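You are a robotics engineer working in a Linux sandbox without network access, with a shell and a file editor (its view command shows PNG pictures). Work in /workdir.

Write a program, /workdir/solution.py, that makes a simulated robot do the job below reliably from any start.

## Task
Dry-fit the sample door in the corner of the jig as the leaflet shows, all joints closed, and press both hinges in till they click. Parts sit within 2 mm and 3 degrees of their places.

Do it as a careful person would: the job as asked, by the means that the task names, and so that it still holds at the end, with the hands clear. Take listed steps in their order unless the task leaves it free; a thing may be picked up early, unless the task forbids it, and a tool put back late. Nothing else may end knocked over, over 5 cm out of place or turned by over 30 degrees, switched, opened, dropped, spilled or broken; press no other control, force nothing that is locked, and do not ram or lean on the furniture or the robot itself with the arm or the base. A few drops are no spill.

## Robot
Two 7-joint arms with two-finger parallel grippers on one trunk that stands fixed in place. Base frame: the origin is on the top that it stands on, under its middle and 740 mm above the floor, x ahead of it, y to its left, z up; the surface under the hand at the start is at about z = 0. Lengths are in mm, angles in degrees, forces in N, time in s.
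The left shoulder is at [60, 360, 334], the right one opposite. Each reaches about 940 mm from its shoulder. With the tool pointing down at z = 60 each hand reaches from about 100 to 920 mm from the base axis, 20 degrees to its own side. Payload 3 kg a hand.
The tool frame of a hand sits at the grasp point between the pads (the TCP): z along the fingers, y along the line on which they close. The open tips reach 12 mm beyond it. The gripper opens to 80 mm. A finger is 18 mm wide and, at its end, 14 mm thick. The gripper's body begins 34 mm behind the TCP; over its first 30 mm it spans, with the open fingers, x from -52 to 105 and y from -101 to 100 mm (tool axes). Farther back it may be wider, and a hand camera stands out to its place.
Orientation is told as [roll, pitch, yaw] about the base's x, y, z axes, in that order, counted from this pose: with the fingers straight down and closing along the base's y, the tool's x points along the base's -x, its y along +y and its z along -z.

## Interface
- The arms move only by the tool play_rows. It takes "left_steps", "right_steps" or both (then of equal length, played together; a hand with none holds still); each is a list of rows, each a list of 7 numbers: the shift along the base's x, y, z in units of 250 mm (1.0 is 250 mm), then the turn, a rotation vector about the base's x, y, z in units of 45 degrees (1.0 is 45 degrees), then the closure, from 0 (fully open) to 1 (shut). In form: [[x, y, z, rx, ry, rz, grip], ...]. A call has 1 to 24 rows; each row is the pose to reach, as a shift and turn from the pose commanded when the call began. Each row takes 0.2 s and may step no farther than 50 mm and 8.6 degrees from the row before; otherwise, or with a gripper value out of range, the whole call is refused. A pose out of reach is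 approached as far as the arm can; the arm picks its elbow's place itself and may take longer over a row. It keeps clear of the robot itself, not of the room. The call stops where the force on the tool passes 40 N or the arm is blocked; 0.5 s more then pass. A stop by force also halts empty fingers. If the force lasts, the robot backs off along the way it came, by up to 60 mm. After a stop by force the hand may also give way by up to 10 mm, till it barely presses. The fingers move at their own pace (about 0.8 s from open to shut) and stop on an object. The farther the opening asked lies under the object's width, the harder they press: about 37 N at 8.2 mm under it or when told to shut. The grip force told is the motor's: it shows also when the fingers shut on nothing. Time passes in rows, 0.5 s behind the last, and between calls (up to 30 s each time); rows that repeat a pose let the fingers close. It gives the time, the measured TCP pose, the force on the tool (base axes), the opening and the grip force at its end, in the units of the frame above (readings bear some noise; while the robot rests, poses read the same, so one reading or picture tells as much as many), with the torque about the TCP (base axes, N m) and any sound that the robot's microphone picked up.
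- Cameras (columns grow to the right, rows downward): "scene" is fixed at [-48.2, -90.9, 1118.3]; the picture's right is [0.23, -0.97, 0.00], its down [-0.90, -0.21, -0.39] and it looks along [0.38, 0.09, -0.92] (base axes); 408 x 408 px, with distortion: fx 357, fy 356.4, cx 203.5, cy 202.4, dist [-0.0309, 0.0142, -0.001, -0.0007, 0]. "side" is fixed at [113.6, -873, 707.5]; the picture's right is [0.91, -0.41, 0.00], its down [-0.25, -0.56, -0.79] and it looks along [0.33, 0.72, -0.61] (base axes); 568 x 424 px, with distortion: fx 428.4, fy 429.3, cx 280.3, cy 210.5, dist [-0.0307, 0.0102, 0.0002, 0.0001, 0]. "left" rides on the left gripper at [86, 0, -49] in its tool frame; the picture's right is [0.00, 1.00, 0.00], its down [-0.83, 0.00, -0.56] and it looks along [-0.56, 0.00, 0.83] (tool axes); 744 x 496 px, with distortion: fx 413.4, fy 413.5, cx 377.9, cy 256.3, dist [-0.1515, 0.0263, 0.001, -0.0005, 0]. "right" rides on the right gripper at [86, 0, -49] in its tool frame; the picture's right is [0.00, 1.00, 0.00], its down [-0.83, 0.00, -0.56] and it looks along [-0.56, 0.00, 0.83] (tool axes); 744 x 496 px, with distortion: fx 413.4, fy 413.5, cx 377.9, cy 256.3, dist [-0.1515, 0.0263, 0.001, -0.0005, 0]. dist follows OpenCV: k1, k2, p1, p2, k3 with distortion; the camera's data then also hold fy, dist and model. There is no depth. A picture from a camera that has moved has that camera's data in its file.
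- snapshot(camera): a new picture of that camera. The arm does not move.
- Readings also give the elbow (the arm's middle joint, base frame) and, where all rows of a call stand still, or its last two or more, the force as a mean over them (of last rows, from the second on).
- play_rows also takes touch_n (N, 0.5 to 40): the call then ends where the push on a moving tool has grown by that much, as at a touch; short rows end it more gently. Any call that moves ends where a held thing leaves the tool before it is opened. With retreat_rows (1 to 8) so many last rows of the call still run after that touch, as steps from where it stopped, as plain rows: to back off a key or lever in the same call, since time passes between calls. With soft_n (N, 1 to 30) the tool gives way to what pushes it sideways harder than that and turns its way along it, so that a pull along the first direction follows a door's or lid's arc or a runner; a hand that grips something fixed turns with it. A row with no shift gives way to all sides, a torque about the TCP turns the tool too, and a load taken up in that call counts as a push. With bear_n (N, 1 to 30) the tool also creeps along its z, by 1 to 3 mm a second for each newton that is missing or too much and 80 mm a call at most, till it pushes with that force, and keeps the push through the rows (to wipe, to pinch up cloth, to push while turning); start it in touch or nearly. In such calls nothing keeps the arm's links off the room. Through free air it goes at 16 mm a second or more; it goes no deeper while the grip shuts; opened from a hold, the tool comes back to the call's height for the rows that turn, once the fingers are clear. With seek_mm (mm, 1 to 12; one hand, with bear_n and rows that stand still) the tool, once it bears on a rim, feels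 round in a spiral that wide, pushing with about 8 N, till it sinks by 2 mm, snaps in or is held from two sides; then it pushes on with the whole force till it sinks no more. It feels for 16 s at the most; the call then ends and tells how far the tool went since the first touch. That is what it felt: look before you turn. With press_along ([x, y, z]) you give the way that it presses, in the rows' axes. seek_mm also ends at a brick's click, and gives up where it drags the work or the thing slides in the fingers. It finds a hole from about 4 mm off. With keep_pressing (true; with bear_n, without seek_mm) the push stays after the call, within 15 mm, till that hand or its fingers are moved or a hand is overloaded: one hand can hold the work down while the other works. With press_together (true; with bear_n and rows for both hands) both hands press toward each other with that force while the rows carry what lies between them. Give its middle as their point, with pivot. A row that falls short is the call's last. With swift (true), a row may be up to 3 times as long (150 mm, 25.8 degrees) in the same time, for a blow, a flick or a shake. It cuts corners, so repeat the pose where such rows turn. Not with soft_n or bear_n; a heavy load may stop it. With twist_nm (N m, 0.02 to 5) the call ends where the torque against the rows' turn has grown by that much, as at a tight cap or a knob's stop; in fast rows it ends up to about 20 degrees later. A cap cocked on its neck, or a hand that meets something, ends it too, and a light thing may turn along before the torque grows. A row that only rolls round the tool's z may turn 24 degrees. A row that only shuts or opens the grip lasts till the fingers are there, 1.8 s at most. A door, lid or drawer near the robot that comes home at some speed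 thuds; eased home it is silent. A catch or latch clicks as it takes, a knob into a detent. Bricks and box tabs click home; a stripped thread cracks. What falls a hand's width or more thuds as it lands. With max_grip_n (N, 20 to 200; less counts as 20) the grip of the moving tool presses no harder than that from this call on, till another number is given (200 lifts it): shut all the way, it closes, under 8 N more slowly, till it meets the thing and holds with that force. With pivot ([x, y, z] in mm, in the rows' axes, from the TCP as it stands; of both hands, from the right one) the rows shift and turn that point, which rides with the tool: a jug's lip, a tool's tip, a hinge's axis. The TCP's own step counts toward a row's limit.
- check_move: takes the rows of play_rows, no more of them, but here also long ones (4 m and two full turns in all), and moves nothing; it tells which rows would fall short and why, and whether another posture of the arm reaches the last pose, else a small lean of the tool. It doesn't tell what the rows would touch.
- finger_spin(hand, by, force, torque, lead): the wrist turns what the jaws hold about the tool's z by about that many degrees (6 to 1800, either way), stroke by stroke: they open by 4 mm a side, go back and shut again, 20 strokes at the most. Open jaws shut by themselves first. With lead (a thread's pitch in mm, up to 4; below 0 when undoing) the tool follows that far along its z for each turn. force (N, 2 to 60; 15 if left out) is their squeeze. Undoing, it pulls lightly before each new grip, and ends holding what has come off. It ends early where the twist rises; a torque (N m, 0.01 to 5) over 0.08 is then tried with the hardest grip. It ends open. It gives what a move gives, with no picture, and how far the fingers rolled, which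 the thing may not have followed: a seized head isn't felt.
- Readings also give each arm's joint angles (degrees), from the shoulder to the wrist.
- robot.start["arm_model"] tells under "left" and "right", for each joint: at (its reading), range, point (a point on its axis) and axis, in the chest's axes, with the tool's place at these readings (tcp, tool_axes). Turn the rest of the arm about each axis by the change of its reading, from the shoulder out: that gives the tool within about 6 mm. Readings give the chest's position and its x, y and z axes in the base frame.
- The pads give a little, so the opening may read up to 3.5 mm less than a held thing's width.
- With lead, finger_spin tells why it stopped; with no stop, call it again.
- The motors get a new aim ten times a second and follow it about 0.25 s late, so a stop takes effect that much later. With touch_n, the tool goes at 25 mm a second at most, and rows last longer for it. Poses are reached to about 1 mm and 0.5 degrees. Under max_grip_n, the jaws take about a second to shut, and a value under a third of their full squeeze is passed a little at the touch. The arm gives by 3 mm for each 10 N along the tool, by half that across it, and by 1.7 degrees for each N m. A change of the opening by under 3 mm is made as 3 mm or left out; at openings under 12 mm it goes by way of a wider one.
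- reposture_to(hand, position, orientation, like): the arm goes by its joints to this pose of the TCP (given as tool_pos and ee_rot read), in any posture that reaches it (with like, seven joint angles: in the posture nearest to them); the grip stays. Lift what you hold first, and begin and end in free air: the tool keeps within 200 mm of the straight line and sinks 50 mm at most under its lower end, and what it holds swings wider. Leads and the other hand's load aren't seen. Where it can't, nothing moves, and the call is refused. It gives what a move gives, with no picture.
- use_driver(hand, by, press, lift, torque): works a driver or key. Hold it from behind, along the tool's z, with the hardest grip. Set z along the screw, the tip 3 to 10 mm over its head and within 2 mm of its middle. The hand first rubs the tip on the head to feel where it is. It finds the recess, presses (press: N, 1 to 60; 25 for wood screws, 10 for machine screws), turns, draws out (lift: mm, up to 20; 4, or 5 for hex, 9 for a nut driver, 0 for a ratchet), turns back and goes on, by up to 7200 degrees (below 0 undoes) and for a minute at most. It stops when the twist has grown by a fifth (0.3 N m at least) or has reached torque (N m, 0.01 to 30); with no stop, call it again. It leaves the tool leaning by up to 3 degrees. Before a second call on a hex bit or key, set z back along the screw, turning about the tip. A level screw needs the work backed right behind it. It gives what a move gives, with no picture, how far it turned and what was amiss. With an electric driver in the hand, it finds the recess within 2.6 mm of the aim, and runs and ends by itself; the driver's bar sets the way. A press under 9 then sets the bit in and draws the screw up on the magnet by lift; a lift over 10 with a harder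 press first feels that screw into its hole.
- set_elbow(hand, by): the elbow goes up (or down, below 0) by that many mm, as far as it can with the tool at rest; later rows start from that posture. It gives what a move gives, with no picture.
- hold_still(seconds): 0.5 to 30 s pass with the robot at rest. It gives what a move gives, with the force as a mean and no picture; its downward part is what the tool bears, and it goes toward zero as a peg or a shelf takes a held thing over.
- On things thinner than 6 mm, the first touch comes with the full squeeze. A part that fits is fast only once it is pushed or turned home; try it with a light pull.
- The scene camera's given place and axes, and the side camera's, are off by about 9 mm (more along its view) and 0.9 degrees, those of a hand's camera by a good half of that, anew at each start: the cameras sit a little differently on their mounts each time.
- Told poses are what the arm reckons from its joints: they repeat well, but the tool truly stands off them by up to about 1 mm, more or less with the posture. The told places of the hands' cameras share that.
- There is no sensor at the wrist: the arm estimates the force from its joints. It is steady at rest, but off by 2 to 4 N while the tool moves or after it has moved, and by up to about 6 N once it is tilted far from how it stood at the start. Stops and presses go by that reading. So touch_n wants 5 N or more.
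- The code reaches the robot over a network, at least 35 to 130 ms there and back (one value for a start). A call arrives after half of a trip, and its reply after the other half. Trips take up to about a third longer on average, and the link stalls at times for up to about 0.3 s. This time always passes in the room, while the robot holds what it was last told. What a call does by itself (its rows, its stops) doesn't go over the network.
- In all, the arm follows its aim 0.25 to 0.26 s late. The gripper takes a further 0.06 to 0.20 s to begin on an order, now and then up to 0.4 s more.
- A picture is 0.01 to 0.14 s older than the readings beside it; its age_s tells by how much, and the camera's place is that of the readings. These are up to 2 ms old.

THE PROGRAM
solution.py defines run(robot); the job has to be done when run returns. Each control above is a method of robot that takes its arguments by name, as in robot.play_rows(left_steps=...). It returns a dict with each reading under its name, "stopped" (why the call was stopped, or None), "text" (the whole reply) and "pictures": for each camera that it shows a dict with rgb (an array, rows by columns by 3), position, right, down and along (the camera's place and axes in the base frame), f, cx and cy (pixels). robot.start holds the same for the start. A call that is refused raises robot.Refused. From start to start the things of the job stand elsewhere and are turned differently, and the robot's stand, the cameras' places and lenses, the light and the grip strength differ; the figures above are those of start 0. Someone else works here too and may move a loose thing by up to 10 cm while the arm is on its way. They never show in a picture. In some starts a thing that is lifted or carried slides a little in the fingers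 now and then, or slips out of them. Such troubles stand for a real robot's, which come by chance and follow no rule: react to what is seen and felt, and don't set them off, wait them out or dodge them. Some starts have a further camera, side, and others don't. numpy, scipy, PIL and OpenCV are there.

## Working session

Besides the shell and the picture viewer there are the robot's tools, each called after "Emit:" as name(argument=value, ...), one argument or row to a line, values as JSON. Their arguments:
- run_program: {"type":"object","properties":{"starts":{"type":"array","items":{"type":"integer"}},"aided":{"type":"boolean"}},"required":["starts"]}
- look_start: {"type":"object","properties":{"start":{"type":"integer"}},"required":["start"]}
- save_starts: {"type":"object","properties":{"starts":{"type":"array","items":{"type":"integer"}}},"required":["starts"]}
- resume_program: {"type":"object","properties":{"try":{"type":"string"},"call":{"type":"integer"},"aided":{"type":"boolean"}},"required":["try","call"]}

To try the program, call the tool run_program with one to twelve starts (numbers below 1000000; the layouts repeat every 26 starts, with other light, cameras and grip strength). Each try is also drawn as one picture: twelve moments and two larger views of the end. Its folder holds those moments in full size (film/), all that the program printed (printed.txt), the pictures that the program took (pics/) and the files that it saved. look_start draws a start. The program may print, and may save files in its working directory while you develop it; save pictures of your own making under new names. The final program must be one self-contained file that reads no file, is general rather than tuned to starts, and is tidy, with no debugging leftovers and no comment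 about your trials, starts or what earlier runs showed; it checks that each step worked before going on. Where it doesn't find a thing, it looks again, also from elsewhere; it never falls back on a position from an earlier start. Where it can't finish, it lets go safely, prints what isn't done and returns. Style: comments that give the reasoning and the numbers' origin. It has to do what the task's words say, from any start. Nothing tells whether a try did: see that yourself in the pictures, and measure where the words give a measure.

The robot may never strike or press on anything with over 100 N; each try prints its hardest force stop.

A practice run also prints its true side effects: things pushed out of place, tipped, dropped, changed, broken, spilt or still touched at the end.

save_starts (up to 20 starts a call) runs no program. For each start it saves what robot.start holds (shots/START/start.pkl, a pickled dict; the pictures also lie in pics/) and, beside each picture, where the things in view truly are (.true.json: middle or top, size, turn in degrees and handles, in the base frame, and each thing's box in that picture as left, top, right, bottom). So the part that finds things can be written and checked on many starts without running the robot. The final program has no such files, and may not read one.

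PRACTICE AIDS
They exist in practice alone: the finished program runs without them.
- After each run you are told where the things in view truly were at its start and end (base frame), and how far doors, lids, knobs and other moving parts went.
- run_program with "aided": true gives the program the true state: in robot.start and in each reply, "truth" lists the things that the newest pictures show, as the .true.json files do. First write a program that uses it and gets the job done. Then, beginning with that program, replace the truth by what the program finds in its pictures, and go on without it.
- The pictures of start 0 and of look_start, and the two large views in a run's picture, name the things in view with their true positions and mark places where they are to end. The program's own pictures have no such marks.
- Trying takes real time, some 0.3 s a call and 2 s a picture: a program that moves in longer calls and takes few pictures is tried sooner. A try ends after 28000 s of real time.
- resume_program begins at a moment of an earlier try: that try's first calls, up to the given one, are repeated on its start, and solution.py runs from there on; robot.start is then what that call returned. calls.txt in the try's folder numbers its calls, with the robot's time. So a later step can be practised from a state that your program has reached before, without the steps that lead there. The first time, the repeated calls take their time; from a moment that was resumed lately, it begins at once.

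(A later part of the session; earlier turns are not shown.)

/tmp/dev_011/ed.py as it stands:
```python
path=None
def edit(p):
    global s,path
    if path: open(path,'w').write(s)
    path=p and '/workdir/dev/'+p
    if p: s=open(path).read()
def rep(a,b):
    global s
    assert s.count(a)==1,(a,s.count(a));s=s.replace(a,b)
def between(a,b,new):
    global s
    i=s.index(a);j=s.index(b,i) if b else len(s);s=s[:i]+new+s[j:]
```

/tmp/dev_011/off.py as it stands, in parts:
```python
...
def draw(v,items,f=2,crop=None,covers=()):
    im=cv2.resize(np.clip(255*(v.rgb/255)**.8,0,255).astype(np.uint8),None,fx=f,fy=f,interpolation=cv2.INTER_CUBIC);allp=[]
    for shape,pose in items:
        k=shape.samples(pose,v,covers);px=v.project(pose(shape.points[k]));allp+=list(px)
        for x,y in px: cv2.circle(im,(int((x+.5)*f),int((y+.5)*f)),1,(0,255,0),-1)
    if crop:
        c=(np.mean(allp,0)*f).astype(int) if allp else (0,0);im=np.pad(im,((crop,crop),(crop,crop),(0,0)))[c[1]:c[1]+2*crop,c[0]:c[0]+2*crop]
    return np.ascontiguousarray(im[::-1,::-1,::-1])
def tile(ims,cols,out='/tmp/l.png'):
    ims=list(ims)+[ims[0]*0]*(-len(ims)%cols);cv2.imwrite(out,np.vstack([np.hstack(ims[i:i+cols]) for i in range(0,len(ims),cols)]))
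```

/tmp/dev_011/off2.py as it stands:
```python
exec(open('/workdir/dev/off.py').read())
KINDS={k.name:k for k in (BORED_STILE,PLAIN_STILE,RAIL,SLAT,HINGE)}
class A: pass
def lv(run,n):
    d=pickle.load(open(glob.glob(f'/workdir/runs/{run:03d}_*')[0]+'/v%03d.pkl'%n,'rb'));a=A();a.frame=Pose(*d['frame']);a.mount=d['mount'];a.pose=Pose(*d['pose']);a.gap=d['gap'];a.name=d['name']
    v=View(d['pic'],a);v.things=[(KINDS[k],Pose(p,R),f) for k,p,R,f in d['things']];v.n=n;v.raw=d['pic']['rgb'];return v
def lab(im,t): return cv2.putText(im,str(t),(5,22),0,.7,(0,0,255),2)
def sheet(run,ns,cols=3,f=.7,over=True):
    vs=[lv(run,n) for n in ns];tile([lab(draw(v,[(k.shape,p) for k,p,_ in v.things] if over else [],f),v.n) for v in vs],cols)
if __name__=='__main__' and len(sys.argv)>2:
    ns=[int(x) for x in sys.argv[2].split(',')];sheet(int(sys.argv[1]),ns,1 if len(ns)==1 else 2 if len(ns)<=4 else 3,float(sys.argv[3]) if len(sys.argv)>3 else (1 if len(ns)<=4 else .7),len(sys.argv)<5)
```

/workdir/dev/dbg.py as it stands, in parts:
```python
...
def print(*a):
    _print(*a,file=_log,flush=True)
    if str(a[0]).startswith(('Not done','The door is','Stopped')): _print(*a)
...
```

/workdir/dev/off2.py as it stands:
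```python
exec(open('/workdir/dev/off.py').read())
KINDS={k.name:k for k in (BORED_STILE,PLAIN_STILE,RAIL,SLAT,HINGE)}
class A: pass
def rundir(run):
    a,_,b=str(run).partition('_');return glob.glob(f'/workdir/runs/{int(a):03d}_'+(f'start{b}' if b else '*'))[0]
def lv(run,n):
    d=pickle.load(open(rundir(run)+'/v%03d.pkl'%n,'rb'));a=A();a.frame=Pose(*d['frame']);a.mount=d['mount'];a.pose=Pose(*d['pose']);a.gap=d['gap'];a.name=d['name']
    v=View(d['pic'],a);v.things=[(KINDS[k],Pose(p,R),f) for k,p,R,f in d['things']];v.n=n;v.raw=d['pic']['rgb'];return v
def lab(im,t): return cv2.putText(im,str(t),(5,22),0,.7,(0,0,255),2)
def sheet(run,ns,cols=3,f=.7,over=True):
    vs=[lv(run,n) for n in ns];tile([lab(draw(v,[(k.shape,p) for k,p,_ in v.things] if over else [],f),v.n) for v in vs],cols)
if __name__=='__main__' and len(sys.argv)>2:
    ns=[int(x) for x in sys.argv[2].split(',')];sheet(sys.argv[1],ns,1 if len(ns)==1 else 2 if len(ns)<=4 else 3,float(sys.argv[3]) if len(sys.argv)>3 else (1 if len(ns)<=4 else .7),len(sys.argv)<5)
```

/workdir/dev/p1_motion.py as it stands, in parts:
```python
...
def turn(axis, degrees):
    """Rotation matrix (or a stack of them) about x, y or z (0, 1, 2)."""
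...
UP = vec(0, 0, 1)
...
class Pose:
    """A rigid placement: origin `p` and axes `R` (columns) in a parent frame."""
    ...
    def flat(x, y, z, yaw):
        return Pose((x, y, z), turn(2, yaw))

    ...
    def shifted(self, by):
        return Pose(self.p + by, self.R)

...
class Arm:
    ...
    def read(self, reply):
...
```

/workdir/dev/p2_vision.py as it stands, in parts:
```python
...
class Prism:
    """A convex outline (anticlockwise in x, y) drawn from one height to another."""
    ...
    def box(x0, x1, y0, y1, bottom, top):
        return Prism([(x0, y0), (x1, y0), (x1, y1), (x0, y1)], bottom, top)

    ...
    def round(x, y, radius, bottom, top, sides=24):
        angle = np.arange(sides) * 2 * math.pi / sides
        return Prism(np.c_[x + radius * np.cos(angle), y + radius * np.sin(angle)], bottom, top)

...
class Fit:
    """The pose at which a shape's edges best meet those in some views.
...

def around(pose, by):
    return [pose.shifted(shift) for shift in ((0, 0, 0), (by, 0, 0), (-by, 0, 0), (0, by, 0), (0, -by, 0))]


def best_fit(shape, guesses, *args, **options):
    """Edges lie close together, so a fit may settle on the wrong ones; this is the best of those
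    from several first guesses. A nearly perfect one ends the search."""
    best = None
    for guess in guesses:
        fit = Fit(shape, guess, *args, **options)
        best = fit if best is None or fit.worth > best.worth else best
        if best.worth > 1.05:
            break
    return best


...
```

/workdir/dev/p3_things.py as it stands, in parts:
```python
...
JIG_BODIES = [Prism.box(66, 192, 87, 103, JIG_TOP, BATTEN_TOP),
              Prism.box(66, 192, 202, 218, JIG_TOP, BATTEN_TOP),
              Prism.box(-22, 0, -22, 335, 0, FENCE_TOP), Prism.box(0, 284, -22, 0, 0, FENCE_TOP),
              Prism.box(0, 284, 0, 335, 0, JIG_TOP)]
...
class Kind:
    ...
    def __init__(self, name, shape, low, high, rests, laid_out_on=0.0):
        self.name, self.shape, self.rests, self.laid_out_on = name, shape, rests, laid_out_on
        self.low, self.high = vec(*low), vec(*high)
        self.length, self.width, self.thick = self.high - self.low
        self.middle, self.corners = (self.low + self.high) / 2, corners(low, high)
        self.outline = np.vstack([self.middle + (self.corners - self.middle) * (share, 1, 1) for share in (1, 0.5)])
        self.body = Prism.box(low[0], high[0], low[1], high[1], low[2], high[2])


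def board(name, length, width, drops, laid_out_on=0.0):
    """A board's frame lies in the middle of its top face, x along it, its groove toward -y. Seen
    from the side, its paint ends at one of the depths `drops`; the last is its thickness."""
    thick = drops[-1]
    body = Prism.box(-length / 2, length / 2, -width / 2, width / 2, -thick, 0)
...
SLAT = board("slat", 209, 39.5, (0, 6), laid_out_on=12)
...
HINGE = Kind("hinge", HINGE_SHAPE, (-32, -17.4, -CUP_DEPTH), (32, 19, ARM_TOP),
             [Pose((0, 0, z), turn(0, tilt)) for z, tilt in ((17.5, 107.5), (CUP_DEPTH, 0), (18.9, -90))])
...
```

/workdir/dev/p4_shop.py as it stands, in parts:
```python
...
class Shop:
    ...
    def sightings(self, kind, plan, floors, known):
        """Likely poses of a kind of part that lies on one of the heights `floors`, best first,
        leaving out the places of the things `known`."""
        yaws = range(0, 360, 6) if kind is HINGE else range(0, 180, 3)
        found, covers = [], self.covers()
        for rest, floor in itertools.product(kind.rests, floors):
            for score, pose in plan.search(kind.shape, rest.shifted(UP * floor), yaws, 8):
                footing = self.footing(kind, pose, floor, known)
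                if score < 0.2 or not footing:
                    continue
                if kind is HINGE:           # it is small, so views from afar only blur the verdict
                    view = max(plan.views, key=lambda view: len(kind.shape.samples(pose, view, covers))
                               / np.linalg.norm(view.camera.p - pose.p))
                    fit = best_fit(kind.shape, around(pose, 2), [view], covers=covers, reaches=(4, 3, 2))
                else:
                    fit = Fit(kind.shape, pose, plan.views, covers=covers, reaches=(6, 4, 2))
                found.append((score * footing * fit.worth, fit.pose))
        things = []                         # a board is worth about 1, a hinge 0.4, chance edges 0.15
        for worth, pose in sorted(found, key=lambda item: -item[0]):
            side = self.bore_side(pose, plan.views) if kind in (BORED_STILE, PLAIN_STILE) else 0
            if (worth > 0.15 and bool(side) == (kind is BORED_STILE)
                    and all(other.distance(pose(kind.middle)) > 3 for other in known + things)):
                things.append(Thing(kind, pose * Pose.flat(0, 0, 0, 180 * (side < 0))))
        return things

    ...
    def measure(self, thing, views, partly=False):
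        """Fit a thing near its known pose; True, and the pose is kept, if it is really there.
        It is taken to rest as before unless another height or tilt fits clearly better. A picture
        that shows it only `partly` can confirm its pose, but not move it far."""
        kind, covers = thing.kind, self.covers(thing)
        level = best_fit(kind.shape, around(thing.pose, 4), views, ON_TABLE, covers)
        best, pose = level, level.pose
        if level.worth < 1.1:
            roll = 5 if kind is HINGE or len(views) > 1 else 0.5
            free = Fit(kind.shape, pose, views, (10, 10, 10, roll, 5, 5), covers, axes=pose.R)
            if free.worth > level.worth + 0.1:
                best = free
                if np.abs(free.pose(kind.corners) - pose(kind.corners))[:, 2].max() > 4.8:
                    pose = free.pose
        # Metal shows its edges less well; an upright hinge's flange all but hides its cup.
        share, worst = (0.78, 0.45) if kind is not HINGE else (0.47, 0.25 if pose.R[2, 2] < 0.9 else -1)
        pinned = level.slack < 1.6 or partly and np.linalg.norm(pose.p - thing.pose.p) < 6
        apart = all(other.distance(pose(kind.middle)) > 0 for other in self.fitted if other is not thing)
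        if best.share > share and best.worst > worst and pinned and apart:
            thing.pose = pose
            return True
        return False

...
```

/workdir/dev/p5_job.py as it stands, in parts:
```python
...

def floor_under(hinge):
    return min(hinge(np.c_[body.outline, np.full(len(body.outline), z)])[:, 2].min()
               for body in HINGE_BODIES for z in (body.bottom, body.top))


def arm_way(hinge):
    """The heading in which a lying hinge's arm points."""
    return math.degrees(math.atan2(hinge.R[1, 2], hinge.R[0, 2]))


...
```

View /tmp/l.png

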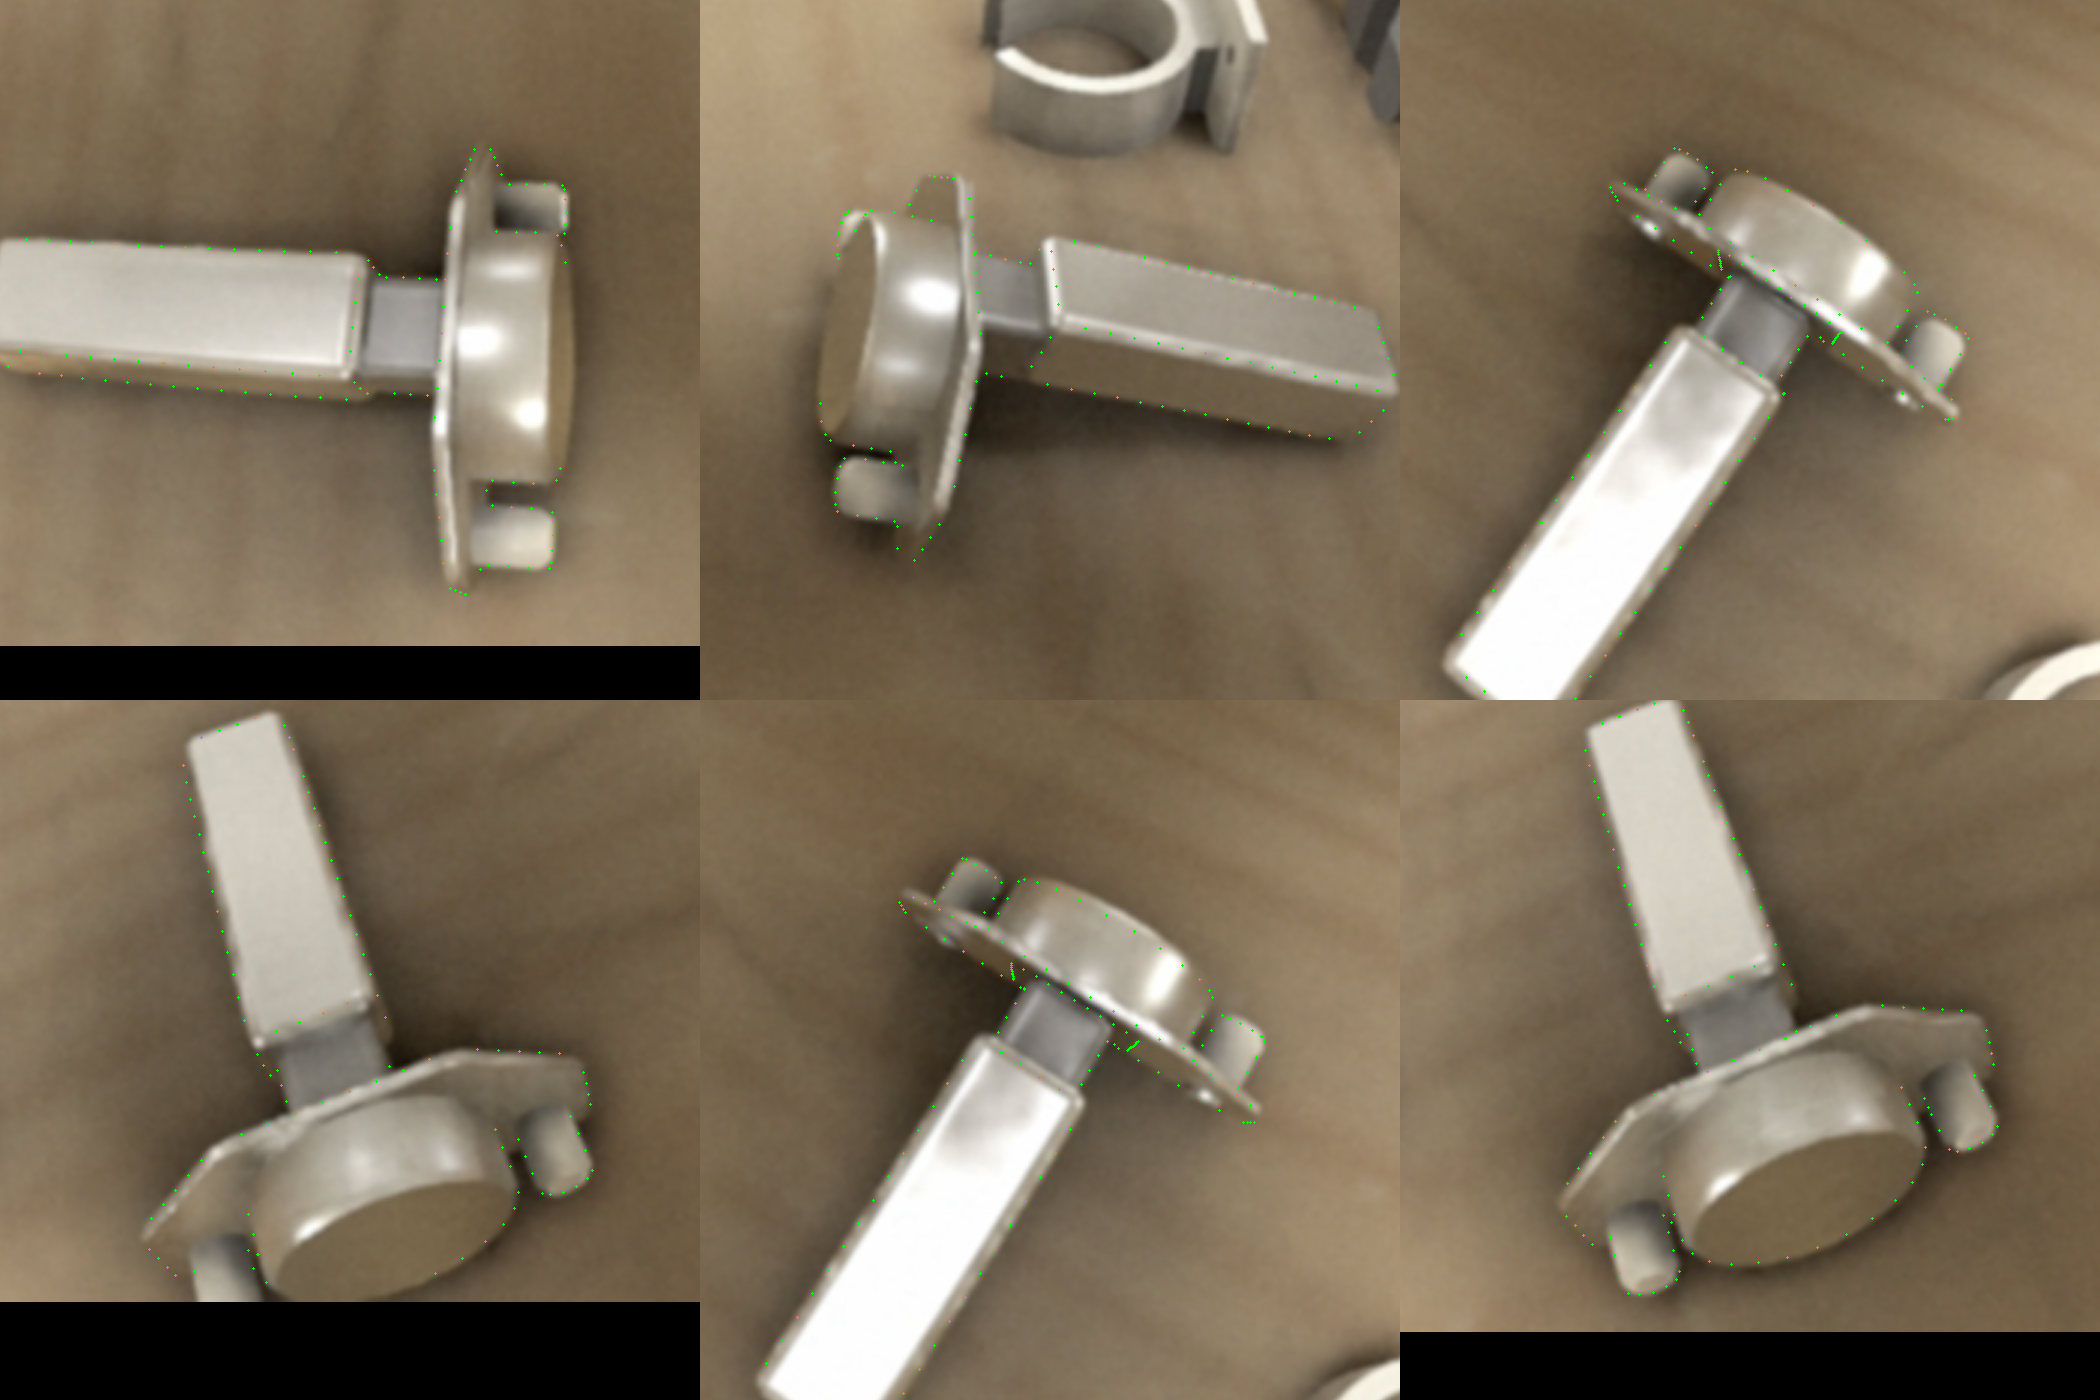

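```bash
cd /workdir; for r in runs/022_* runs/030_* runs/032_*; do awk -v R=$r '/ hinge |REVIEW \(.*\) \(.*\) \(.*\) \(.*\) \(.*\) \(.*\) \(.*\) \(/{h=1} h&&/(best|fit) measure/{print R, $0}' $r/log.txt | cut -c6-135 | head -7; done | grep -v start141 | head -90
```

```text
022_start108   best measure [28] [   7.5 -288.8   19. ] y2.9 t0.0 moved [0.2 0.3 0. ] s0.80 w0.44 k0.39
022_start108   fit measure [28] [   7.5 -288.7   19. ] y2.8 t0.3 moved [ 0.  0. -0.] s0.84 w0.52 k0.80 
022_start108   best measure [53] [208.3 151.8  24.6] y-89.2 t0.0 moved [ 0.1 -1.   0. ] s0.81 w0.00 k0.96
022_start108   best measure [54] [196.  153.   24.6] y95.1 t0.0 moved [-4.2 -0.1  0. ] s1.00 w1.00 k0.80
022_start108   best measure [67] [  96.  -194.9   19. ] y-175.3 t0.0 moved [  0.4 -15.8   0. ] s0.35 w0.00 k63.25
022_start108   fit measure [67] [  96.  -194.9   19. ] y-175.3 t0.0 moved [ 0. -0. -0.] s0.36 w0.00 k63.25 
022_start108   best measure [68] [ 105.6 -179.3   19. ] y178.3 t0.0 moved [10.  -0.1  0. ] s0.01 w0.00 k63.25
022_start112   best measure [22] [110.6 -47.8 106.4] y178.5 t0.1 moved [-5.3  5.6  0. ] s0.36 w0.00 k2.23
022_start112   fit measure [22] [100.3 -47.4 107. ] y179.1 t3.9 moved [-10.4   0.4   0.6] s0.57 w0.21 k2.02 
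022_start114   best measure [40] [188.8 511.4  18. ] y65.5 t0.0 moved [ 3.7 -0.1  0. ] s0.84 w0.65 k1.17
022_start114   best measure [50] [315.4 451.8  18. ] y65.5 t0.0 moved [ 3.2 -1.5  0. ] s0.94 w0.40 k1.01
022_start114   fit measure [50] [315.1 451.2  18.6] y65.5 t0.1 moved [-0.2 -0.6  0.6] s0.94 w0.40 k1.16 
022_start114   best measure [55] [208.7 151.7  24.6] y-89.5 t0.0 moved [ 0.1 -0.3  0. ] s0.92 w0.29 k0.92
022_start114   best measure [56] [208.8 155.7  21.9] y-89.8 t0.7 moved [-0.1  2.9  0. ] s0.72 w0.60 k1.89
022_start114   best measure [57] [207.7 151.1  24.6] y-90.1 t0.0 moved [ 0.  -3.3  0. ] s0.91 w0.00 k0.89
022_start114   best measure [61] [149.2 166.4  24.6] y90.3 t0.0 moved [-0.4 -0.6  0. ] s0.70 w1.00 k1.01
022_start115   best measure [35] [ 81.9 528.3  26.7] y80.8 t0.2 moved [0.2 3.4 0. ] s0.49 w0.00 k0.68
022_start115   best measure [43] [153.7 512.3  18. ] y81.8 t0.0 moved [ 3.2 -0.   0. ] s0.84 w0.64 k1.02
022_start115   best measure [62] [208.8 153.4  24.6] y-90.1 t0.0 moved [0.5 0.8 0. ] s0.97 w0.43 k0.97
022_start115   best measure [84] [130.1  97.5  82.4] y177.8 t107.3 moved [ 0.9 -4.2  0. ] s0.40 w0.32 k0.29
022_start115   fit measure [84] [130.   97.5  82.9] y177.9 t106.4 moved [-0.1  0.1  0.6] s0.37 w0.24 k1.31 
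022_start115   fit measure [99] [151.7 279.8  40.8] y1.4 t0.3 moved [-0.1  0.6 -1.7] s0.77 w0.50 k1.21 
022_start116   best measure [22] [ 32.6 165.7  31. ] y90.0 t0.0 moved [-0.4 -0.8  0. ] s0.38 w0.00 k63.25
022_start116   fit measure [22] [ 33.2 158.   33.6] y90.5 t2.2 moved [ 0.6 -7.7  2.6] s0.62 w0.00 k2.60 
022_start116   best measure [24] [33.7 64.  37.6] y90.0 t0.0 moved [-0.  -2.9  0. ] s0.73 w0.37 k1.28
022_start116   best measure [46] [117.2 480.8  18. ] y88.9 t0.0 moved [2.3 0.8 0. ] s0.82 w0.61 k1.12
022_start116   best measure [57] [207.9 153.   24.6] y-89.5 t0.0 moved [-0.2  0.3  0. ] s0.81 w0.58 k1.00
022_start116   best measure [83] [127.9  97.9  41.8] y179.8 t107.5 moved [-0.6 -0.6  0. ] s0.69 w0.43 k0.26
022_start116   best measure [90] [-73.  390.3  17.5] y-140.7 t107.5 moved [-0.6  0.3  0. ] s0.60 w0.55 k0.30
022_start117   best measure [27] [ -54. -285.   19.] y167.5 t0.0 moved [ 0.8 -0.1  0. ] s0.81 w0.40 k0.43
022_start117   fit measure [27] [ -53.7 -284.6   19.5] y167.3 t0.1 moved [0.3 0.4 0.5] s0.81 w0.40 k0.68 
022_start117   best measure [33] [149.7  39.4  31. ] y-179.8 t0.0 moved [-0.3 -0.3  0. ] s0.91 w0.36 k0.79
022_start117   best measure [37] [ 86.  510.4  18. ] y76.0 t0.0 moved [-0.5  0.7  0. ] s0.81 w0.58 k1.11
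022_start117   best measure [53] [208.2 153.6  24.6] y-90.0 t0.0 moved [-0.1  0.2  0. ] s0.73 w0.14 k0.93
022_start117   best measure [54] [208.1 153.3  24.6] y90.0 t0.0 moved [-0.4  0.3  0. ] s0.84 w0.29 k0.93
022_start117   best measure [70] [  66.  -174.4   19. ] y-176.0 t0.0 moved [-13.4  -0.5   0. ] s1.00 w1.00 k17.95
022_start119   best measure [50] [208.5 152.4  24.6] y-89.5 t0.0 moved [ 0.1 -0.2  0. ] s0.97 w0.43 k0.92
022_start119   best measure [57] [ 226.3 -173.2   27.2] y-160.6 t0.5 moved [-0.8 -1.3  0. ] s0.07 w0.03 k1.47
022_start119   fit measure [57] [ 228.7 -172.5   17.6] y-163.0 t4.7 moved [ 2.4  0.7 -9.6] s0.09 w0.03 k3.60 
022_start120   best measure [34] [100.  488.1  18. ] y80.3 t0.0 moved [ 0.2 -0.4  0. ] s0.76 w0.45 k0.99
022_start120   best measure [39] [170.  475.5  18. ] y81.3 t0.0 moved [ 1.1 -0.   0. ] s0.83 w0.62 k1.06
022_start120   best measure [78] [151.3 273.9  42.5] y25.5 t0.0 moved [ 1.3 -6.1  0. ] s0.38 w0.31 k0.22
022_start120   fit measure [78] [152.8 274.   43.5] y24.8 t2.0 moved [1.5 0.1 1. ] s0.55 w0.36 k1.13 
022_start121   best measure [24] [ 35.8 166.   31. ] y89.9 t0.0 moved [ 3.2 -0.1  0. ] s0.79 w0.00 k3.36
022_start121   fit measure [24] [ 36.  166.7  31.6] y90.0 t0.2 moved [0.1 0.7 0.6] s0.79 w0.00 k3.49 
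022_start121   best measure [38] [100.8 475.3  18. ] y94.3 t0.0 moved [ 0.8 -0.6  0. ] s0.85 w0.66 k0.94
022_start121   best measure [58] [208.9 151.   24.6] y-89.5 t0.0 moved [ 0.1 -1.6  0. ] s0.94 w0.00 k1.04
022_start121   best measure [59] [209.4 151.1  21.9] y-89.3 t0.7 moved [ 0.3 -1.4  0. ] s0.69 w0.37 k2.09
022_start121   best measure [60] [208.  160.4  24.6] y-89.8 t0.0 moved [-1.3  0.7  0. ] s0.50 w0.00 k1.73
022_start121   fit measure [60] [210.  165.7  12.5] y-89.9 t0.5 moved [  2.    5.3 -12.1] s0.90 w0.00 k3.46 
022_start123   best measure [40] [121.5 493.4  18. ] y108.4 t0.0 moved [-0.6 -0.1  0. ] s0.82 w0.60 k1.10
022_start123   best measure [52] [208.6 151.5  24.6] y90.4 t0.0 moved [-0.2 -0.5  0. ] s0.88 w0.00 k0.88
022_start123   best measure [83] [128.8  96.9  41.8] y-179.8 t107.5 moved [ 0.3 -1.6  0. ] s0.64 w0.48 k0.30
022_start123   best measure [85] [110.5 280.1  42.5] y24.1 t0.0 moved [0.5 0.1 0. ] s0.60 w0.54 k0.24
022_start124   best measure [36] [ 87.7 467.8  18. ] y92.2 t0.0 moved [0.8 0.7 0. ] s0.83 w0.63 k1.14
022_start124   best measure [56] [207.6 152.6  24.6] y-89.7 t0.0 moved [-0.6 -0.5  0. ] s0.70 w0.29 k0.90
022_start124   best measure [68] [ 165.  -178.6   19. ] y2.1 t0.0 moved [ 0.  -0.1  0. ] s0.85 w0.85 k63.25
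022_start124   fit measure [75] [232.  157.6  31.6] y-90.4 t1.7 moved [0.4 4.5 0.6] s0.81 w0.44 k0.98 
022_start124   fit measure [107] [232.3 157.9  31.8] y-90.5 t2.1 moved [0.6 4.7 0.8] s0.77 w0.27 k1.08 
022_start124   best measure [115] [234.2 152.4  31. ] y-90.3 t0.0 moved [-1.5 -0.4  0. ] s0.84 w0.47 k2.01
022_start124   fit measure [115] [234.  148.1  32.7] y-92.3 t5.6 moved [-0.3 -4.3  1.7] s0.80 w0.43 k1.57 
022_start126   best measure [45] [240.3 513.1  18. ] y87.3 t0.0 moved [ 3.5 -2.2  0. ] s0.99 w0.98 k0.96
022_start126   best measure [50] [310.2 508.7  18. ] y88.5 t0.0 moved [ 3.6 -2.   0. ] s1.00 w1.00 k0.60
022_start126   best measure [51] [208.3 151.7  24.6] y-89.5 t0.0 moved [-0.  -1.1  0. ] s0.92 w0.29 k1.30
022_start126   best measure [63] [  98.  -165.4   19. ] y179.8 t0.0 moved [7.3 0.4 0. ] s1.00 w1.00 k27.58
022_start126   best measure [64] [257.1 157.9  31. ] y-90.1 t0.0 moved [-0.5 -6.6  0. ] s1.00 w1.00 k0.66
022_start126   fit measure [76] [  9.9 459.1  18.7] y-63.8 t108.6 moved [-0.1 -0.3  1.2] s0.78 w0.45 k1.87 
030_start128   best measure [50] [207.1 174.5  29.4] y-90.2 t0.2 moved [-0.1  1.6  0. ] s0.48 w0.00 k1.57
030_start128   fit measure [50] [210.6 167.2  11. ] y-90.4 t0.6 moved [  3.5  -7.2 -18.4] s0.90 w0.00 k3.24 
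030_start128   best measure [52] [209.3 171.   18. ] y89.7 t0.0 moved [-0.4  0.1  0. ] s0.48 w0.00 k1.33
030_start128   best measure [75] [-138.4  602.6   17.5] y143.9 t107.5 moved [0.1 0.5 0. ] s0.66 w0.53 k0.25
030_start128   fit measure [75] [-140.4  600.1   13.3] y144.3 t108.4 moved [-1.9 -2.5 -4.2] s0.75 w0.24 k1.35 
030_start128   fit measure [76] [128.   94.5  37.8] y-179.0 t109.8 moved [ 0.1 -3.  -4. ] s0.65 w0.42 k1.33 
030_start128   best measure [78] [129.   95.6  80.1] y-178.9 t107.3 moved [ 0.6 -1.8  0. ] s0.32 w0.16 k0.27
030_start129   best measure [51] [208.2 151.4  24.6] y-90.2 t0.0 moved [-0.2 -1.9  0. ] s0.95 w0.43 k0.97
030_start129   best measure [58] [ 237.6 -260.4   19. ] y-0.1 t0.0 moved [0. 0. 0.] s0.00 w0.00 k63.25
030_start129   fit measure [58] [ 237.6 -260.4   19. ] y-0.1 t0.0 moved [0. 0. 0.] s0.00 w0.00 k63.25 
030_start129   best measure [82] [150.2 278.5  42.5] y24.9 t0.0 moved [ 0.2 -1.5  0. ] s0.65 w0.53 k0.19
030_start129   fit measure [88] [127.7  95.3  43.4] y-179.7 t107.3 moved [-0.4  0.3  1.6] s0.75 w0.50 k1.01 
030_start130   best measure [52] [208.6 153.2  24.6] y-89.8 t0.0 moved [-0.3  0.3  0. ] s0.84 w0.00 k0.85
030_start130   best measure [76] [128.2 204.2  41.8] y-1.3 t107.5 moved [-0.3 -2.3  0. ] s0.65 w0.61 k0.21
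030_start130   best measure [77] [128.  204.7  41.8] y-1.7 t107.5 moved [-0.2  0.5  0. ] s0.73 w0.50 k0.22
030_start130   best measure [78] [150.9  25.   42.5] y-179.7 t0.0 moved [0.9 0.  0. ] s0.58 w0.38 k0.26
030_start130   fit measure [78] [151.2  24.5  41.5] y-179.9 t0.9 moved [ 0.3 -0.5 -1. ] s0.59 w0.46 k0.93 
030_start130   best measure [79] [149.8  25.5  42.5] y-179.9 t0.0 moved [-1.1  0.4  0. ] s0.86 w0.17 k0.20
030_start130   best measure [83] [-148.   434.7   17.5] y112.9 t107.5 moved [-0.8  0.2  0. ] s0.62 w0.37 k0.27
030_start131   best measure [22] [ 35.4 165.4  39.5] y90.5 t0.1 moved [ 2.8 -2.   0. ] s0.49 w0.00 k0.90
030_start131   best measure [52] [209.1 152.2  24.6] y-89.6 t0.0 moved [0.2 0.  0. ] s0.71 w0.00 k0.92
030_start131   best measure [59] [ 191.1 -290.1   19. ] y-177.8 t0.0 moved [-0.   0.1  0. ] s0.01 w0.00 k63.25
030_start131   fit measure [59] [ 191.1 -290.1   19. ] y-177.8 t0.0 moved [-0.  0.  0.] s0.01 w0.00 k63.25 
```

```bash
cd /workdir; python3 - <<'E'
exec(open('/workdir/dev/ed.py').read())
edit('p3_things.py')
rep('''        self.body = Prism.box(low[0], high[0], low[1], high[1], low[2], high[2])
''','''        self.body = Prism.box(low[0], high[0], low[1], high[1], low[2], high[2])

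    def lowest(self, pose):
        """The height of its lowest point."""
        return min(pose(np.c_[body.outline, np.full(len(body.outline), z)])[:, 2].min()
                   for body in self.shape.bodies for z in (body.bottom, body.top))
''')
edit('p5_job.py')
between("def floor_under(hinge):","def arm_way(hinge):","")
s=s.replace("floor_under(hinge)","HINGE.lowest(hinge)")
edit('p2_vision.py')
between("def around(pose, by):","def best_fit(",'''def around(pose, step, furthest):
    """A pose, and those on a level grid round it, nearest first."""
    steps = np.arange(-(furthest // step), furthest // step + 1) * step
    shifts = sorted(itertools.product(steps, steps, [0]), key=np.linalg.norm)
    return [pose.shifted(shift) for shift in shifts if np.linalg.norm(shift) <= furthest]


''')
edit('p4_shop.py')
rep("around(pose, 2)","around(pose, 2, 2)")
rep("around(thing.pose, 4), views","around(thing.pose, 4, 12 if kind is HINGE else 4), views")
rep("if free.worth > level.worth + 0.1:","if free.worth > level.worth + 0.1 and free.share > 0.62 and kind.lowest(free.pose) > -3:")
edit(None)
E
grep -n "floor_under\|around(" dev/p*.py; grep -n "" runs/032_start140/log.txt | sed -n 45,100p | cut -c1-190; python3 dev/off2.py 32_140 52,53,54,55,57,58 1 x
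```

```text
dev/p2_vision.py:250:def around(pose, step, furthest):
dev/p4_shop.py:266:                    fit = best_fit(kind.shape, around(pose, 2, 2), [view], covers=covers, reaches=(4, 3, 2))
dev/p4_shop.py:306:        level = best_fit(kind.shape, around(thing.pose, 4, 12 if kind is HINGE else 4), views, ON_TABLE, covers)
45:t444 slat 4 offset [123.93, 300.33, -6.6] yaw -24.29  t0.0
46: > lay
47:  TROUBLE the left arm was stopped: stopped (left hand): the held thing left the tool; the commanded pose is now the measured one
48:  best measure [51] [ 89.1 263.2 129.6] y-155.0 t1.4 moved [-5.1 -0.1  0. ] s0.12 w0.06 k1.50
49:  fit measure [51] [ 88.9 262.3 130.7] y-154.5 t1.3 moved [-0.2 -1.   1.1] s0.12 w0.06 k1.33 
50: > search
51:  best measure [53] [109.5 307.4  18. ] y169.2 t0.0 moved [ 2.  -1.2  0. ] s0.50 w0.00 k2.25
52:  fit measure [53] [109.7 305.7  24.8] y169.2 t0.2 moved [ 0.2 -1.7  6.8] s0.51 w0.00 k3.94 
53:  best measure [52, 53] [107.6 307.9  18. ] y169.2 t0.0 moved [ 0.2 -0.7  0. ] s0.54 w0.00 k1.81
54:  fit measure [52, 53] [104.3 311.8  19.1] y169.1 t23.6 moved [-3.3  3.9  1.1] s0.89 w0.00 k2.63 
55:  best measure [55] [104.9 308.4  18. ] y169.2 t0.0 moved [-0.  -0.6  0. ] s0.47 w0.00 k4.12
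56:  fit measure [55] [107.1 306.5  23.9] y169.2 t0.2 moved [ 2.1 -1.9  5.9] s0.47 w0.00 k4.91 
57:  best measure [54, 55] [104.8 308.6  18. ] y169.3 t0.0 moved [-0.2 -0.4  0. ] s0.53 w0.00 k2.82
58:  best measure [58] [86.8 -1.4 30.6] y0.1 t0.0 moved [2.6 4.7 0. ] s0.89 w1.00 k0.69
59:t502 slat 4 offset [-102.3, -153.85, 6.0] yaw -89.86  t0.0
60:t506 REVIEW (-0.1 0.2 -0.1) (-0.3 -0.3 -0.0) (0.0 0.8 -0.2) (0.0 1.0 -0.3) (-0.1 0.8 -0.6)
61:t509 slat 4 offset [-102.48, -153.59, 6.0] yaw -89.89  t0.0
62: > lay
63:  TROUBLE no arm reaches there
64: > drag
65:  move l t518 aim [86.6 -1.2 43.6] d [-0.2 -0.3  0. ] F [ 0.6 -2.2  0.5] gap 0.0 J [28, 15, -4, 157, 6, 9, -102] stopped in row 11 (left hand): the force on the tool changed by as much as
66:  move l t520 aim [81.8 -7.7 43.4] d [0. 0. 0.] F [ 0.4 -0.9 -0.8] gap 0.0 J [26, 15, -3, 157, 7, 8, -104] stopped in row 3 (left hand): the force on the tool passed its limit at 59  
67:   TEXT stopped in row 3 (left hand): the force on the tool passed its limit at 59 N (the readings are from after the stop); the commanded pose is now the measured one | left joints allow
68:  dragged to [81.8 -7.7 30.6] y0.1 t0.0 l t521 aim [81.8 -7.7 77.4] d [ 1.  -0.2 -0.5] F [ 2.1 -3.2 -1.9] gap 0.0 J [28, 8, -5, 158, 4, 14, -102]  
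69:  TROUBLE the slat had to be dragged out first
70:  best measure [61] [86.9 -1.6 30.6] y0.0 t0.0 moved [5.  6.1 0. ] s0.89 w1.00 k0.69
71:t525 slat 4 offset [-102.2, -153.98, 6.0] yaw -89.97  t0.0
72:t528 REVIEW (-0.1 -0.2 0.1) (0.9 -0.5 0.1) (-0.0 0.2 0.0) (0.0 0.5 -0.3) (0.2 0.5 -0.6)
73:t530 slat 4 offset [-102.41, -155.42, 6.0] yaw 89.95  t0.0
74: > lay
75:  TROUBLE no arm reaches there
76: > drag
77:  move l t540 aim [86.6 -3.  43.9] d [-0.6 -0.5  0. ] F [1.3 0.5 0.1] gap 0.0 J [29, 15, -4, 157, 8, 8, 17] stopped in row 10 (left hand): the force on the tool changed by as much as  
78:  move l t541 aim [83.6 -6.6 43.5] d [0. 0. 0.] F [1.9 0.1 0.2] gap 0.0 J [27, 15, -3, 157, 8, 8, 15] stopped in row 2 (left hand): the force on the tool passed its limit at 56  
79:   TEXT stopped in row 2 (left hand): the force on the tool passed its limit at 56 N (the readings are from after the stop); the commanded pose is now the measured one | left joints allow
80:  dragged to [83.6 -6.6 30.6] y-0.1 t0.0 l t542 aim [83.6 -6.6 77.5] d [ 0.6 -0.2 -0.2] F [ 1.4 -2.3 -3.1] gap 0.0 J [29, 8, -6, 158, 5, 14, 18]  
81:  TROUBLE the slat had to be dragged out first
82:  OTHER POSTURE l [5, -2, 0, 147, 36, 55, 39] [21, -2, -16, 147, 35, 55, 39]
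83:  best measure [64] [86.8 -2.4 30.6] y-0.0 t0.0 moved [3.2 4.2 0. ] s0.89 w1.00 k0.70
84:t545 slat 4 offset [-102.23, -154.77, 6.0] yaw 89.99  t0.0
85:t547 REVIEW (-0.8 0.2 0.1) (-0.4 -0.6 0.1) (0.0 0.8 -0.3) (0.0 0.9 -0.3) (-0.2 0.7 -0.7)
86:t550 slat 4 offset [-102.52, -155.05, 6.0] yaw -89.98  t0.0
87: > lay
88:  TROUBLE no arm reaches there
89: > drag
90:  move l t558 aim [86.5 -2.7 43.3] d [-0.1 -0.1  0. ] F [ 0.8 -2.6  1.9] gap 0.0 J [25, 15, -2, 157, 3, 8, -70] stopped in row 11 (left hand): the force on the tool changed by as much as 
91:  move l t559 aim [86.5 -2.7 39.3] d [ 0.  -0.1  3.9] F [ 4.9 -3.6 12.8] gap 0.0 J [25, 15, -2, 157, 3, 8, -70]  
92:  move l t560 aim [84.4 -5.7 43.4] d [0. 0. 0.] F [ 8.6 -4.7 14.9] gap 0.0 J [24, 15, -1, 157, 3, 8, -70] stopped in row 2 (left hand): the force on the tool passed its limit at 49  
93:   TEXT stopped in row 2 (left hand): the force on the tool passed its limit at 49 N (the readings are from after the stop); the commanded pose is now the measured one | left joints allow
94:  dragged to [84.4 -5.7 30.6] y0.0 t0.0 l t561 aim [84.4 -5.7 77.4] d [ 0.7 -0.2 -0.1] F [ 1.8 -2.3 -2.5] gap 0.0 J [25, 8, -2, 158, 1, 14, -69]  
95:  TROUBLE the slat had to be dragged out first
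96:  best measure [67] [89.7 -2.  30.6] y-0.0 t0.0 moved [5.3 3.7 0. ] s0.90 w1.00 k0.93
97:t567 slat 4 offset [-99.33, -154.36, 6.0] yaw 89.98  t0.0
98:t569 REVIEW (-0.6 0.0 0.1) (-0.2 -0.4 0.1) (0.0 0.8 -0.3) (0.0 0.9 -0.3) (-0.1 0.8 -0.6)
99:t573 slat 4 offset [-101.87, -154.1, 6.0] yaw 89.98  t0.0
100: > lay
```

View /tmp/l.png

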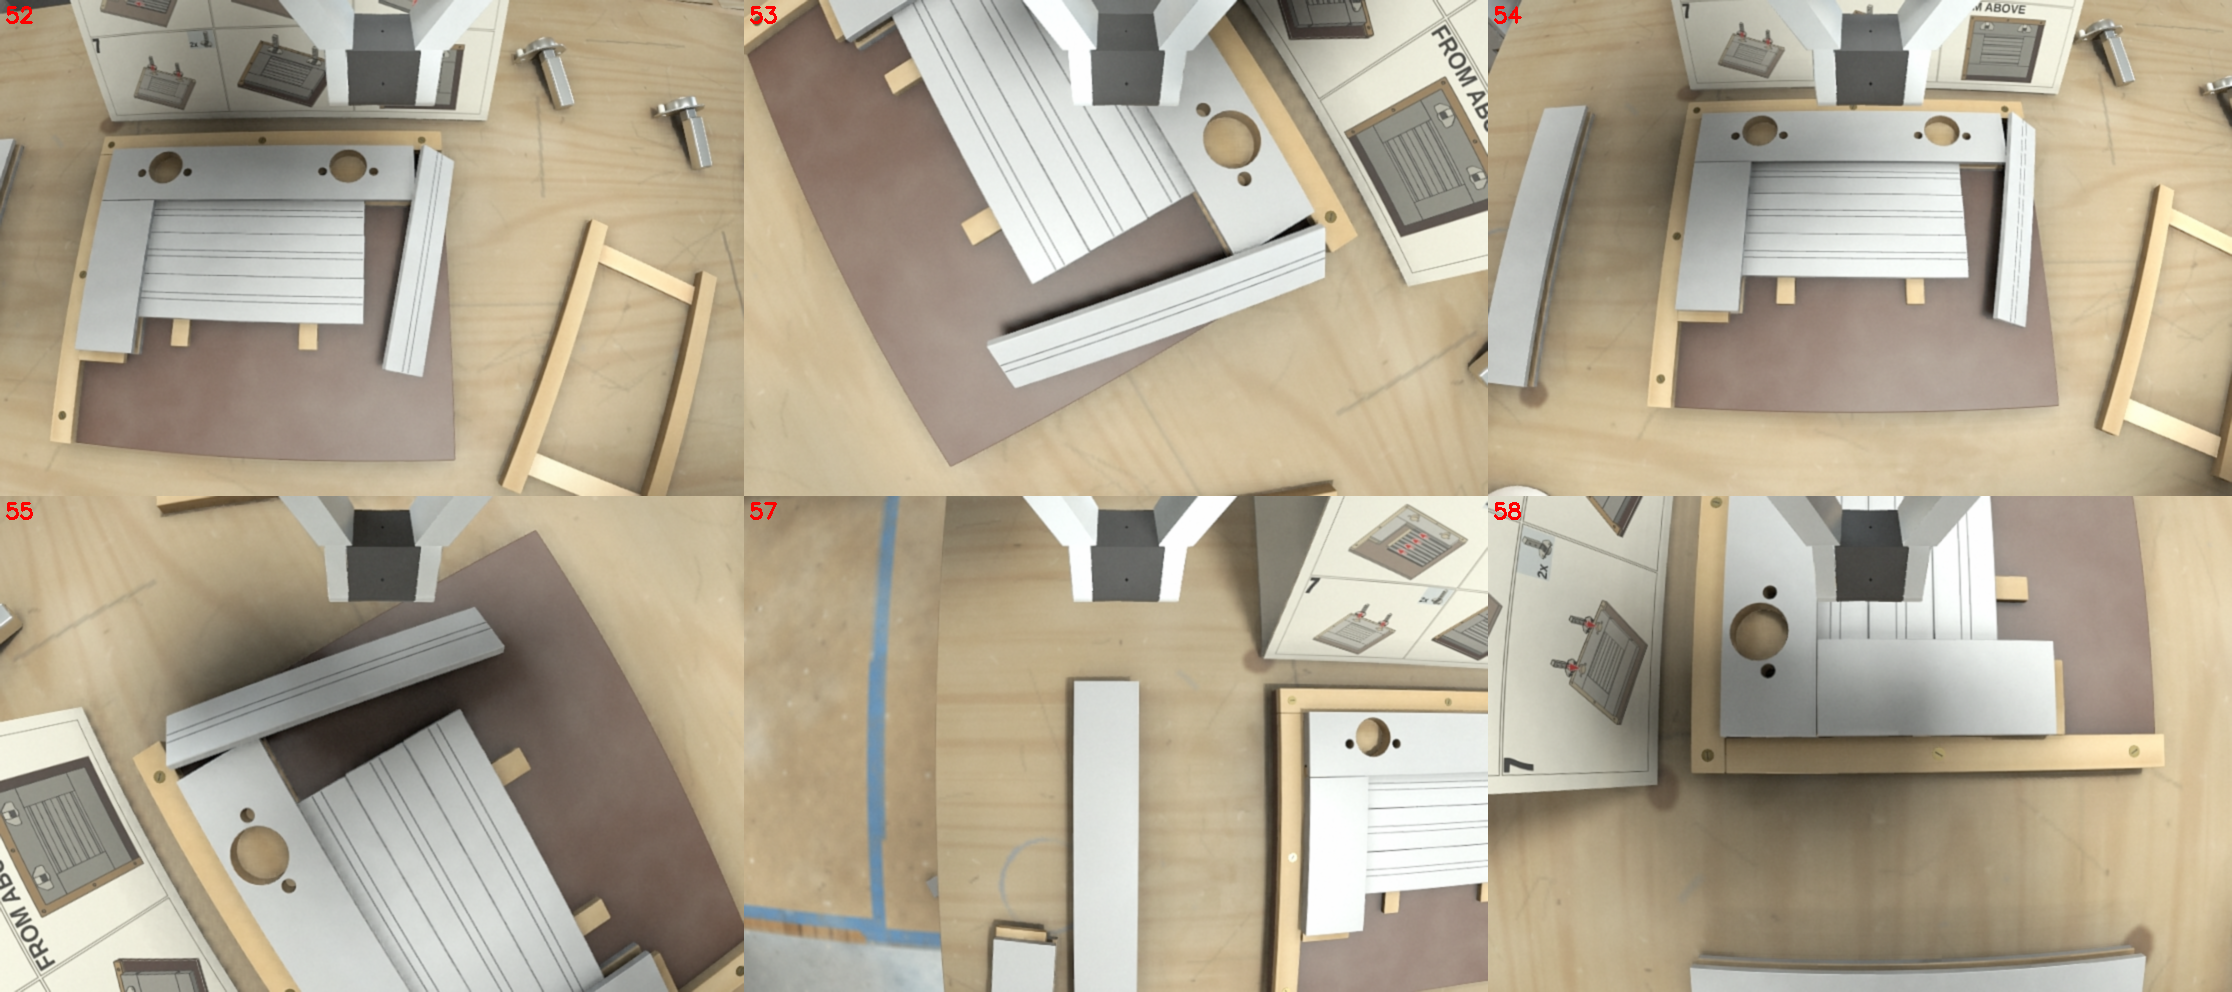

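```bash
cd /workdir; grep -c "> drag" runs/*/log.txt | grep -v ":0"; cat > /tmp/h2.py <<'E'
import sys
sys.argv=sys.argv[:1]
exec(open('/workdir/dev/off2.py').read())
ims=[]
for ns,p in (((52,53),(107.6,307.9,18)),((54,55),(104.8,308.6,18)),((53,),(109.5,307.4,18)),((55,),(104.9,308.4,18))):
    vs=[lv('32_140',n) for n in ns]
    covers=[(Pose.flat(0,0,0,0),b) for b in JIG_BODIES[2:4]]+[(q,k.body) for k,q,f in vs[0].things if f]
    pose=Pose.flat(*p,169.2);out=[]
    for roll in (0,25,-25,50,-50):
      for dz in (0,10):
        for dx in (0,-5,5):
            g=(pose*Pose((dx,0,0),turn(0,roll))).shifted(UP*dz)
            f=Fit(SLAT.shape,g,vs,(10,10,10,10,5,5),covers,axes=pose.R);out.append((f.worth,roll,dz,dx,f))
    out.sort(key=lambda o:-o[0])
    for w,roll,dz,dx,f in out[:5]: print(ns,roll,dz,dx,f.pose.p.round(1),Rotation.from_matrix(f.pose.R).as_euler('xyz',degrees=True).round(1),'%.2f'%f.share,f.shares.round(2),'k%.1f low %.1f'%(f.slack,SLAT.lowest(f.pose)))
    if len(ns)==2: ims+=[draw(v,[(SLAT.shape,out[0][4].pose)],2.5,480,covers) for v in vs]
tile(ims,2)
E
python3 /tmp/h2.py
```

```text
runs/024_start112/log.txt:1
runs/027_start119/log.txt:13
runs/028_start119/log.txt:1
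runs/032_start140/log.txt:10
runs/032_start142/log.txt:3
(52, 53) 50 0 0 [107.1 304.7  37.8] [ 60.7   0.1 169.1] 0.89 [1.   0.25 0.96 0.6 ] k2.6 low 17.6
(52, 53) 50 0 5 [107.1 304.7  37.8] [ 60.7  -0.  169.1] 0.89 [1.   0.25 0.96 0.6 ] k2.5 low 17.6
(52, 53) 50 10 0 [107.1 304.7  37.8] [ 60.7   0.1 169.1] 0.89 [1.   0.25 0.96 0.6 ] k2.6 low 17.6
(52, 53) 50 10 -5 [107.4 304.7  37.7] [ 60.7   0.3 169.1] 0.89 [1.   0.25 0.96 0.6 ] k2.6 low 17.0
(52, 53) 50 10 5 [107.2 304.7  37.8] [ 60.7   0.  169.1] 0.89 [1.   0.25 0.96 0.6 ] k2.6 low 17.6
(54, 55) 0 0 -5 [109.2 312.4  27.3] [ 34.6   0.  169.2] 0.98 [1.   1.   0.95 1.  ] k1.1 low 11.1
(54, 55) 0 0 5 [109.2 312.4  27.3] [ 34.6   0.  169.2] 0.98 [1.   1.   0.95 1.  ] k1.1 low 11.1
(54, 55) 0 0 0 [108.4 310.4  27.1] [ 26.2   0.  169.1] 0.95 [1.   0.85 0.95 0.75] k1.5 low 12.9
(54, 55) 0 10 0 [108.4 310.4  27.1] [ 26.2   0.  169.1] 0.95 [1.   0.85 0.95 0.75] k1.5 low 13.0
(54, 55) 0 10 -5 [108.4 310.4  27.1] [ 26.2  -0.  169.1] 0.95 [1.   0.85 0.95 0.75] k1.5 low 13.0
(53,) 0 0 -5 [108.2 309.1  28.4] [ 26.8   0.1 169.1] 0.99 [1.  0.9 1.  1. ] k1.9 low 14.0
(53,) 0 0 5 [108.1 309.1  28.5] [ 26.8   0.2 169.1] 0.99 [1.  0.9 1.  1. ] k1.9 low 14.0
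(53,) 25 0 5 [108.1 309.1  28.5] [ 26.8   0.2 169.1] 0.99 [1.  0.9 1.  1. ] k1.9 low 14.0
(53,) 0 0 0 [108.2 309.1  28.5] [ 26.8   0.1 169.1] 0.98 [1.  0.8 1.  1. ] k1.9 low 14.1
(53,) 0 10 0 [108.2 309.1  28.5] [ 26.8   0.1 169.1] 0.98 [1.  0.8 1.  1. ] k1.9 low 14.1
(55,) 0 0 0 [108.8 310.1  28.8] [ 26.9   0.  169.1] 0.97 [1.   1.   0.94 0.9 ] k1.9 low 14.5
(55,) 0 0 -5 [108.9 310.1  28.8] [ 26.9  -0.1 169.1] 0.97 [1.   1.   0.94 0.9 ] k1.9 low 14.4
(55,) 0 10 0 [108.8 310.1  28.8] [ 26.9   0.  169.1] 0.97 [1.   1.   0.94 0.9 ] k1.9 low 14.5
(55,) 25 0 0 [108.9 310.1  28.8] [ 26.9   0.  169.1] 0.97 [1.   1.   0.94 0.9 ] k1.9 low 14.5
(55,) 25 0 -5 [108.9 310.1  28.8] [ 26.9  -0.1 169.1] 0.97 [1.   1.   0.94 0.9 ] k1.9 low 14.4
```

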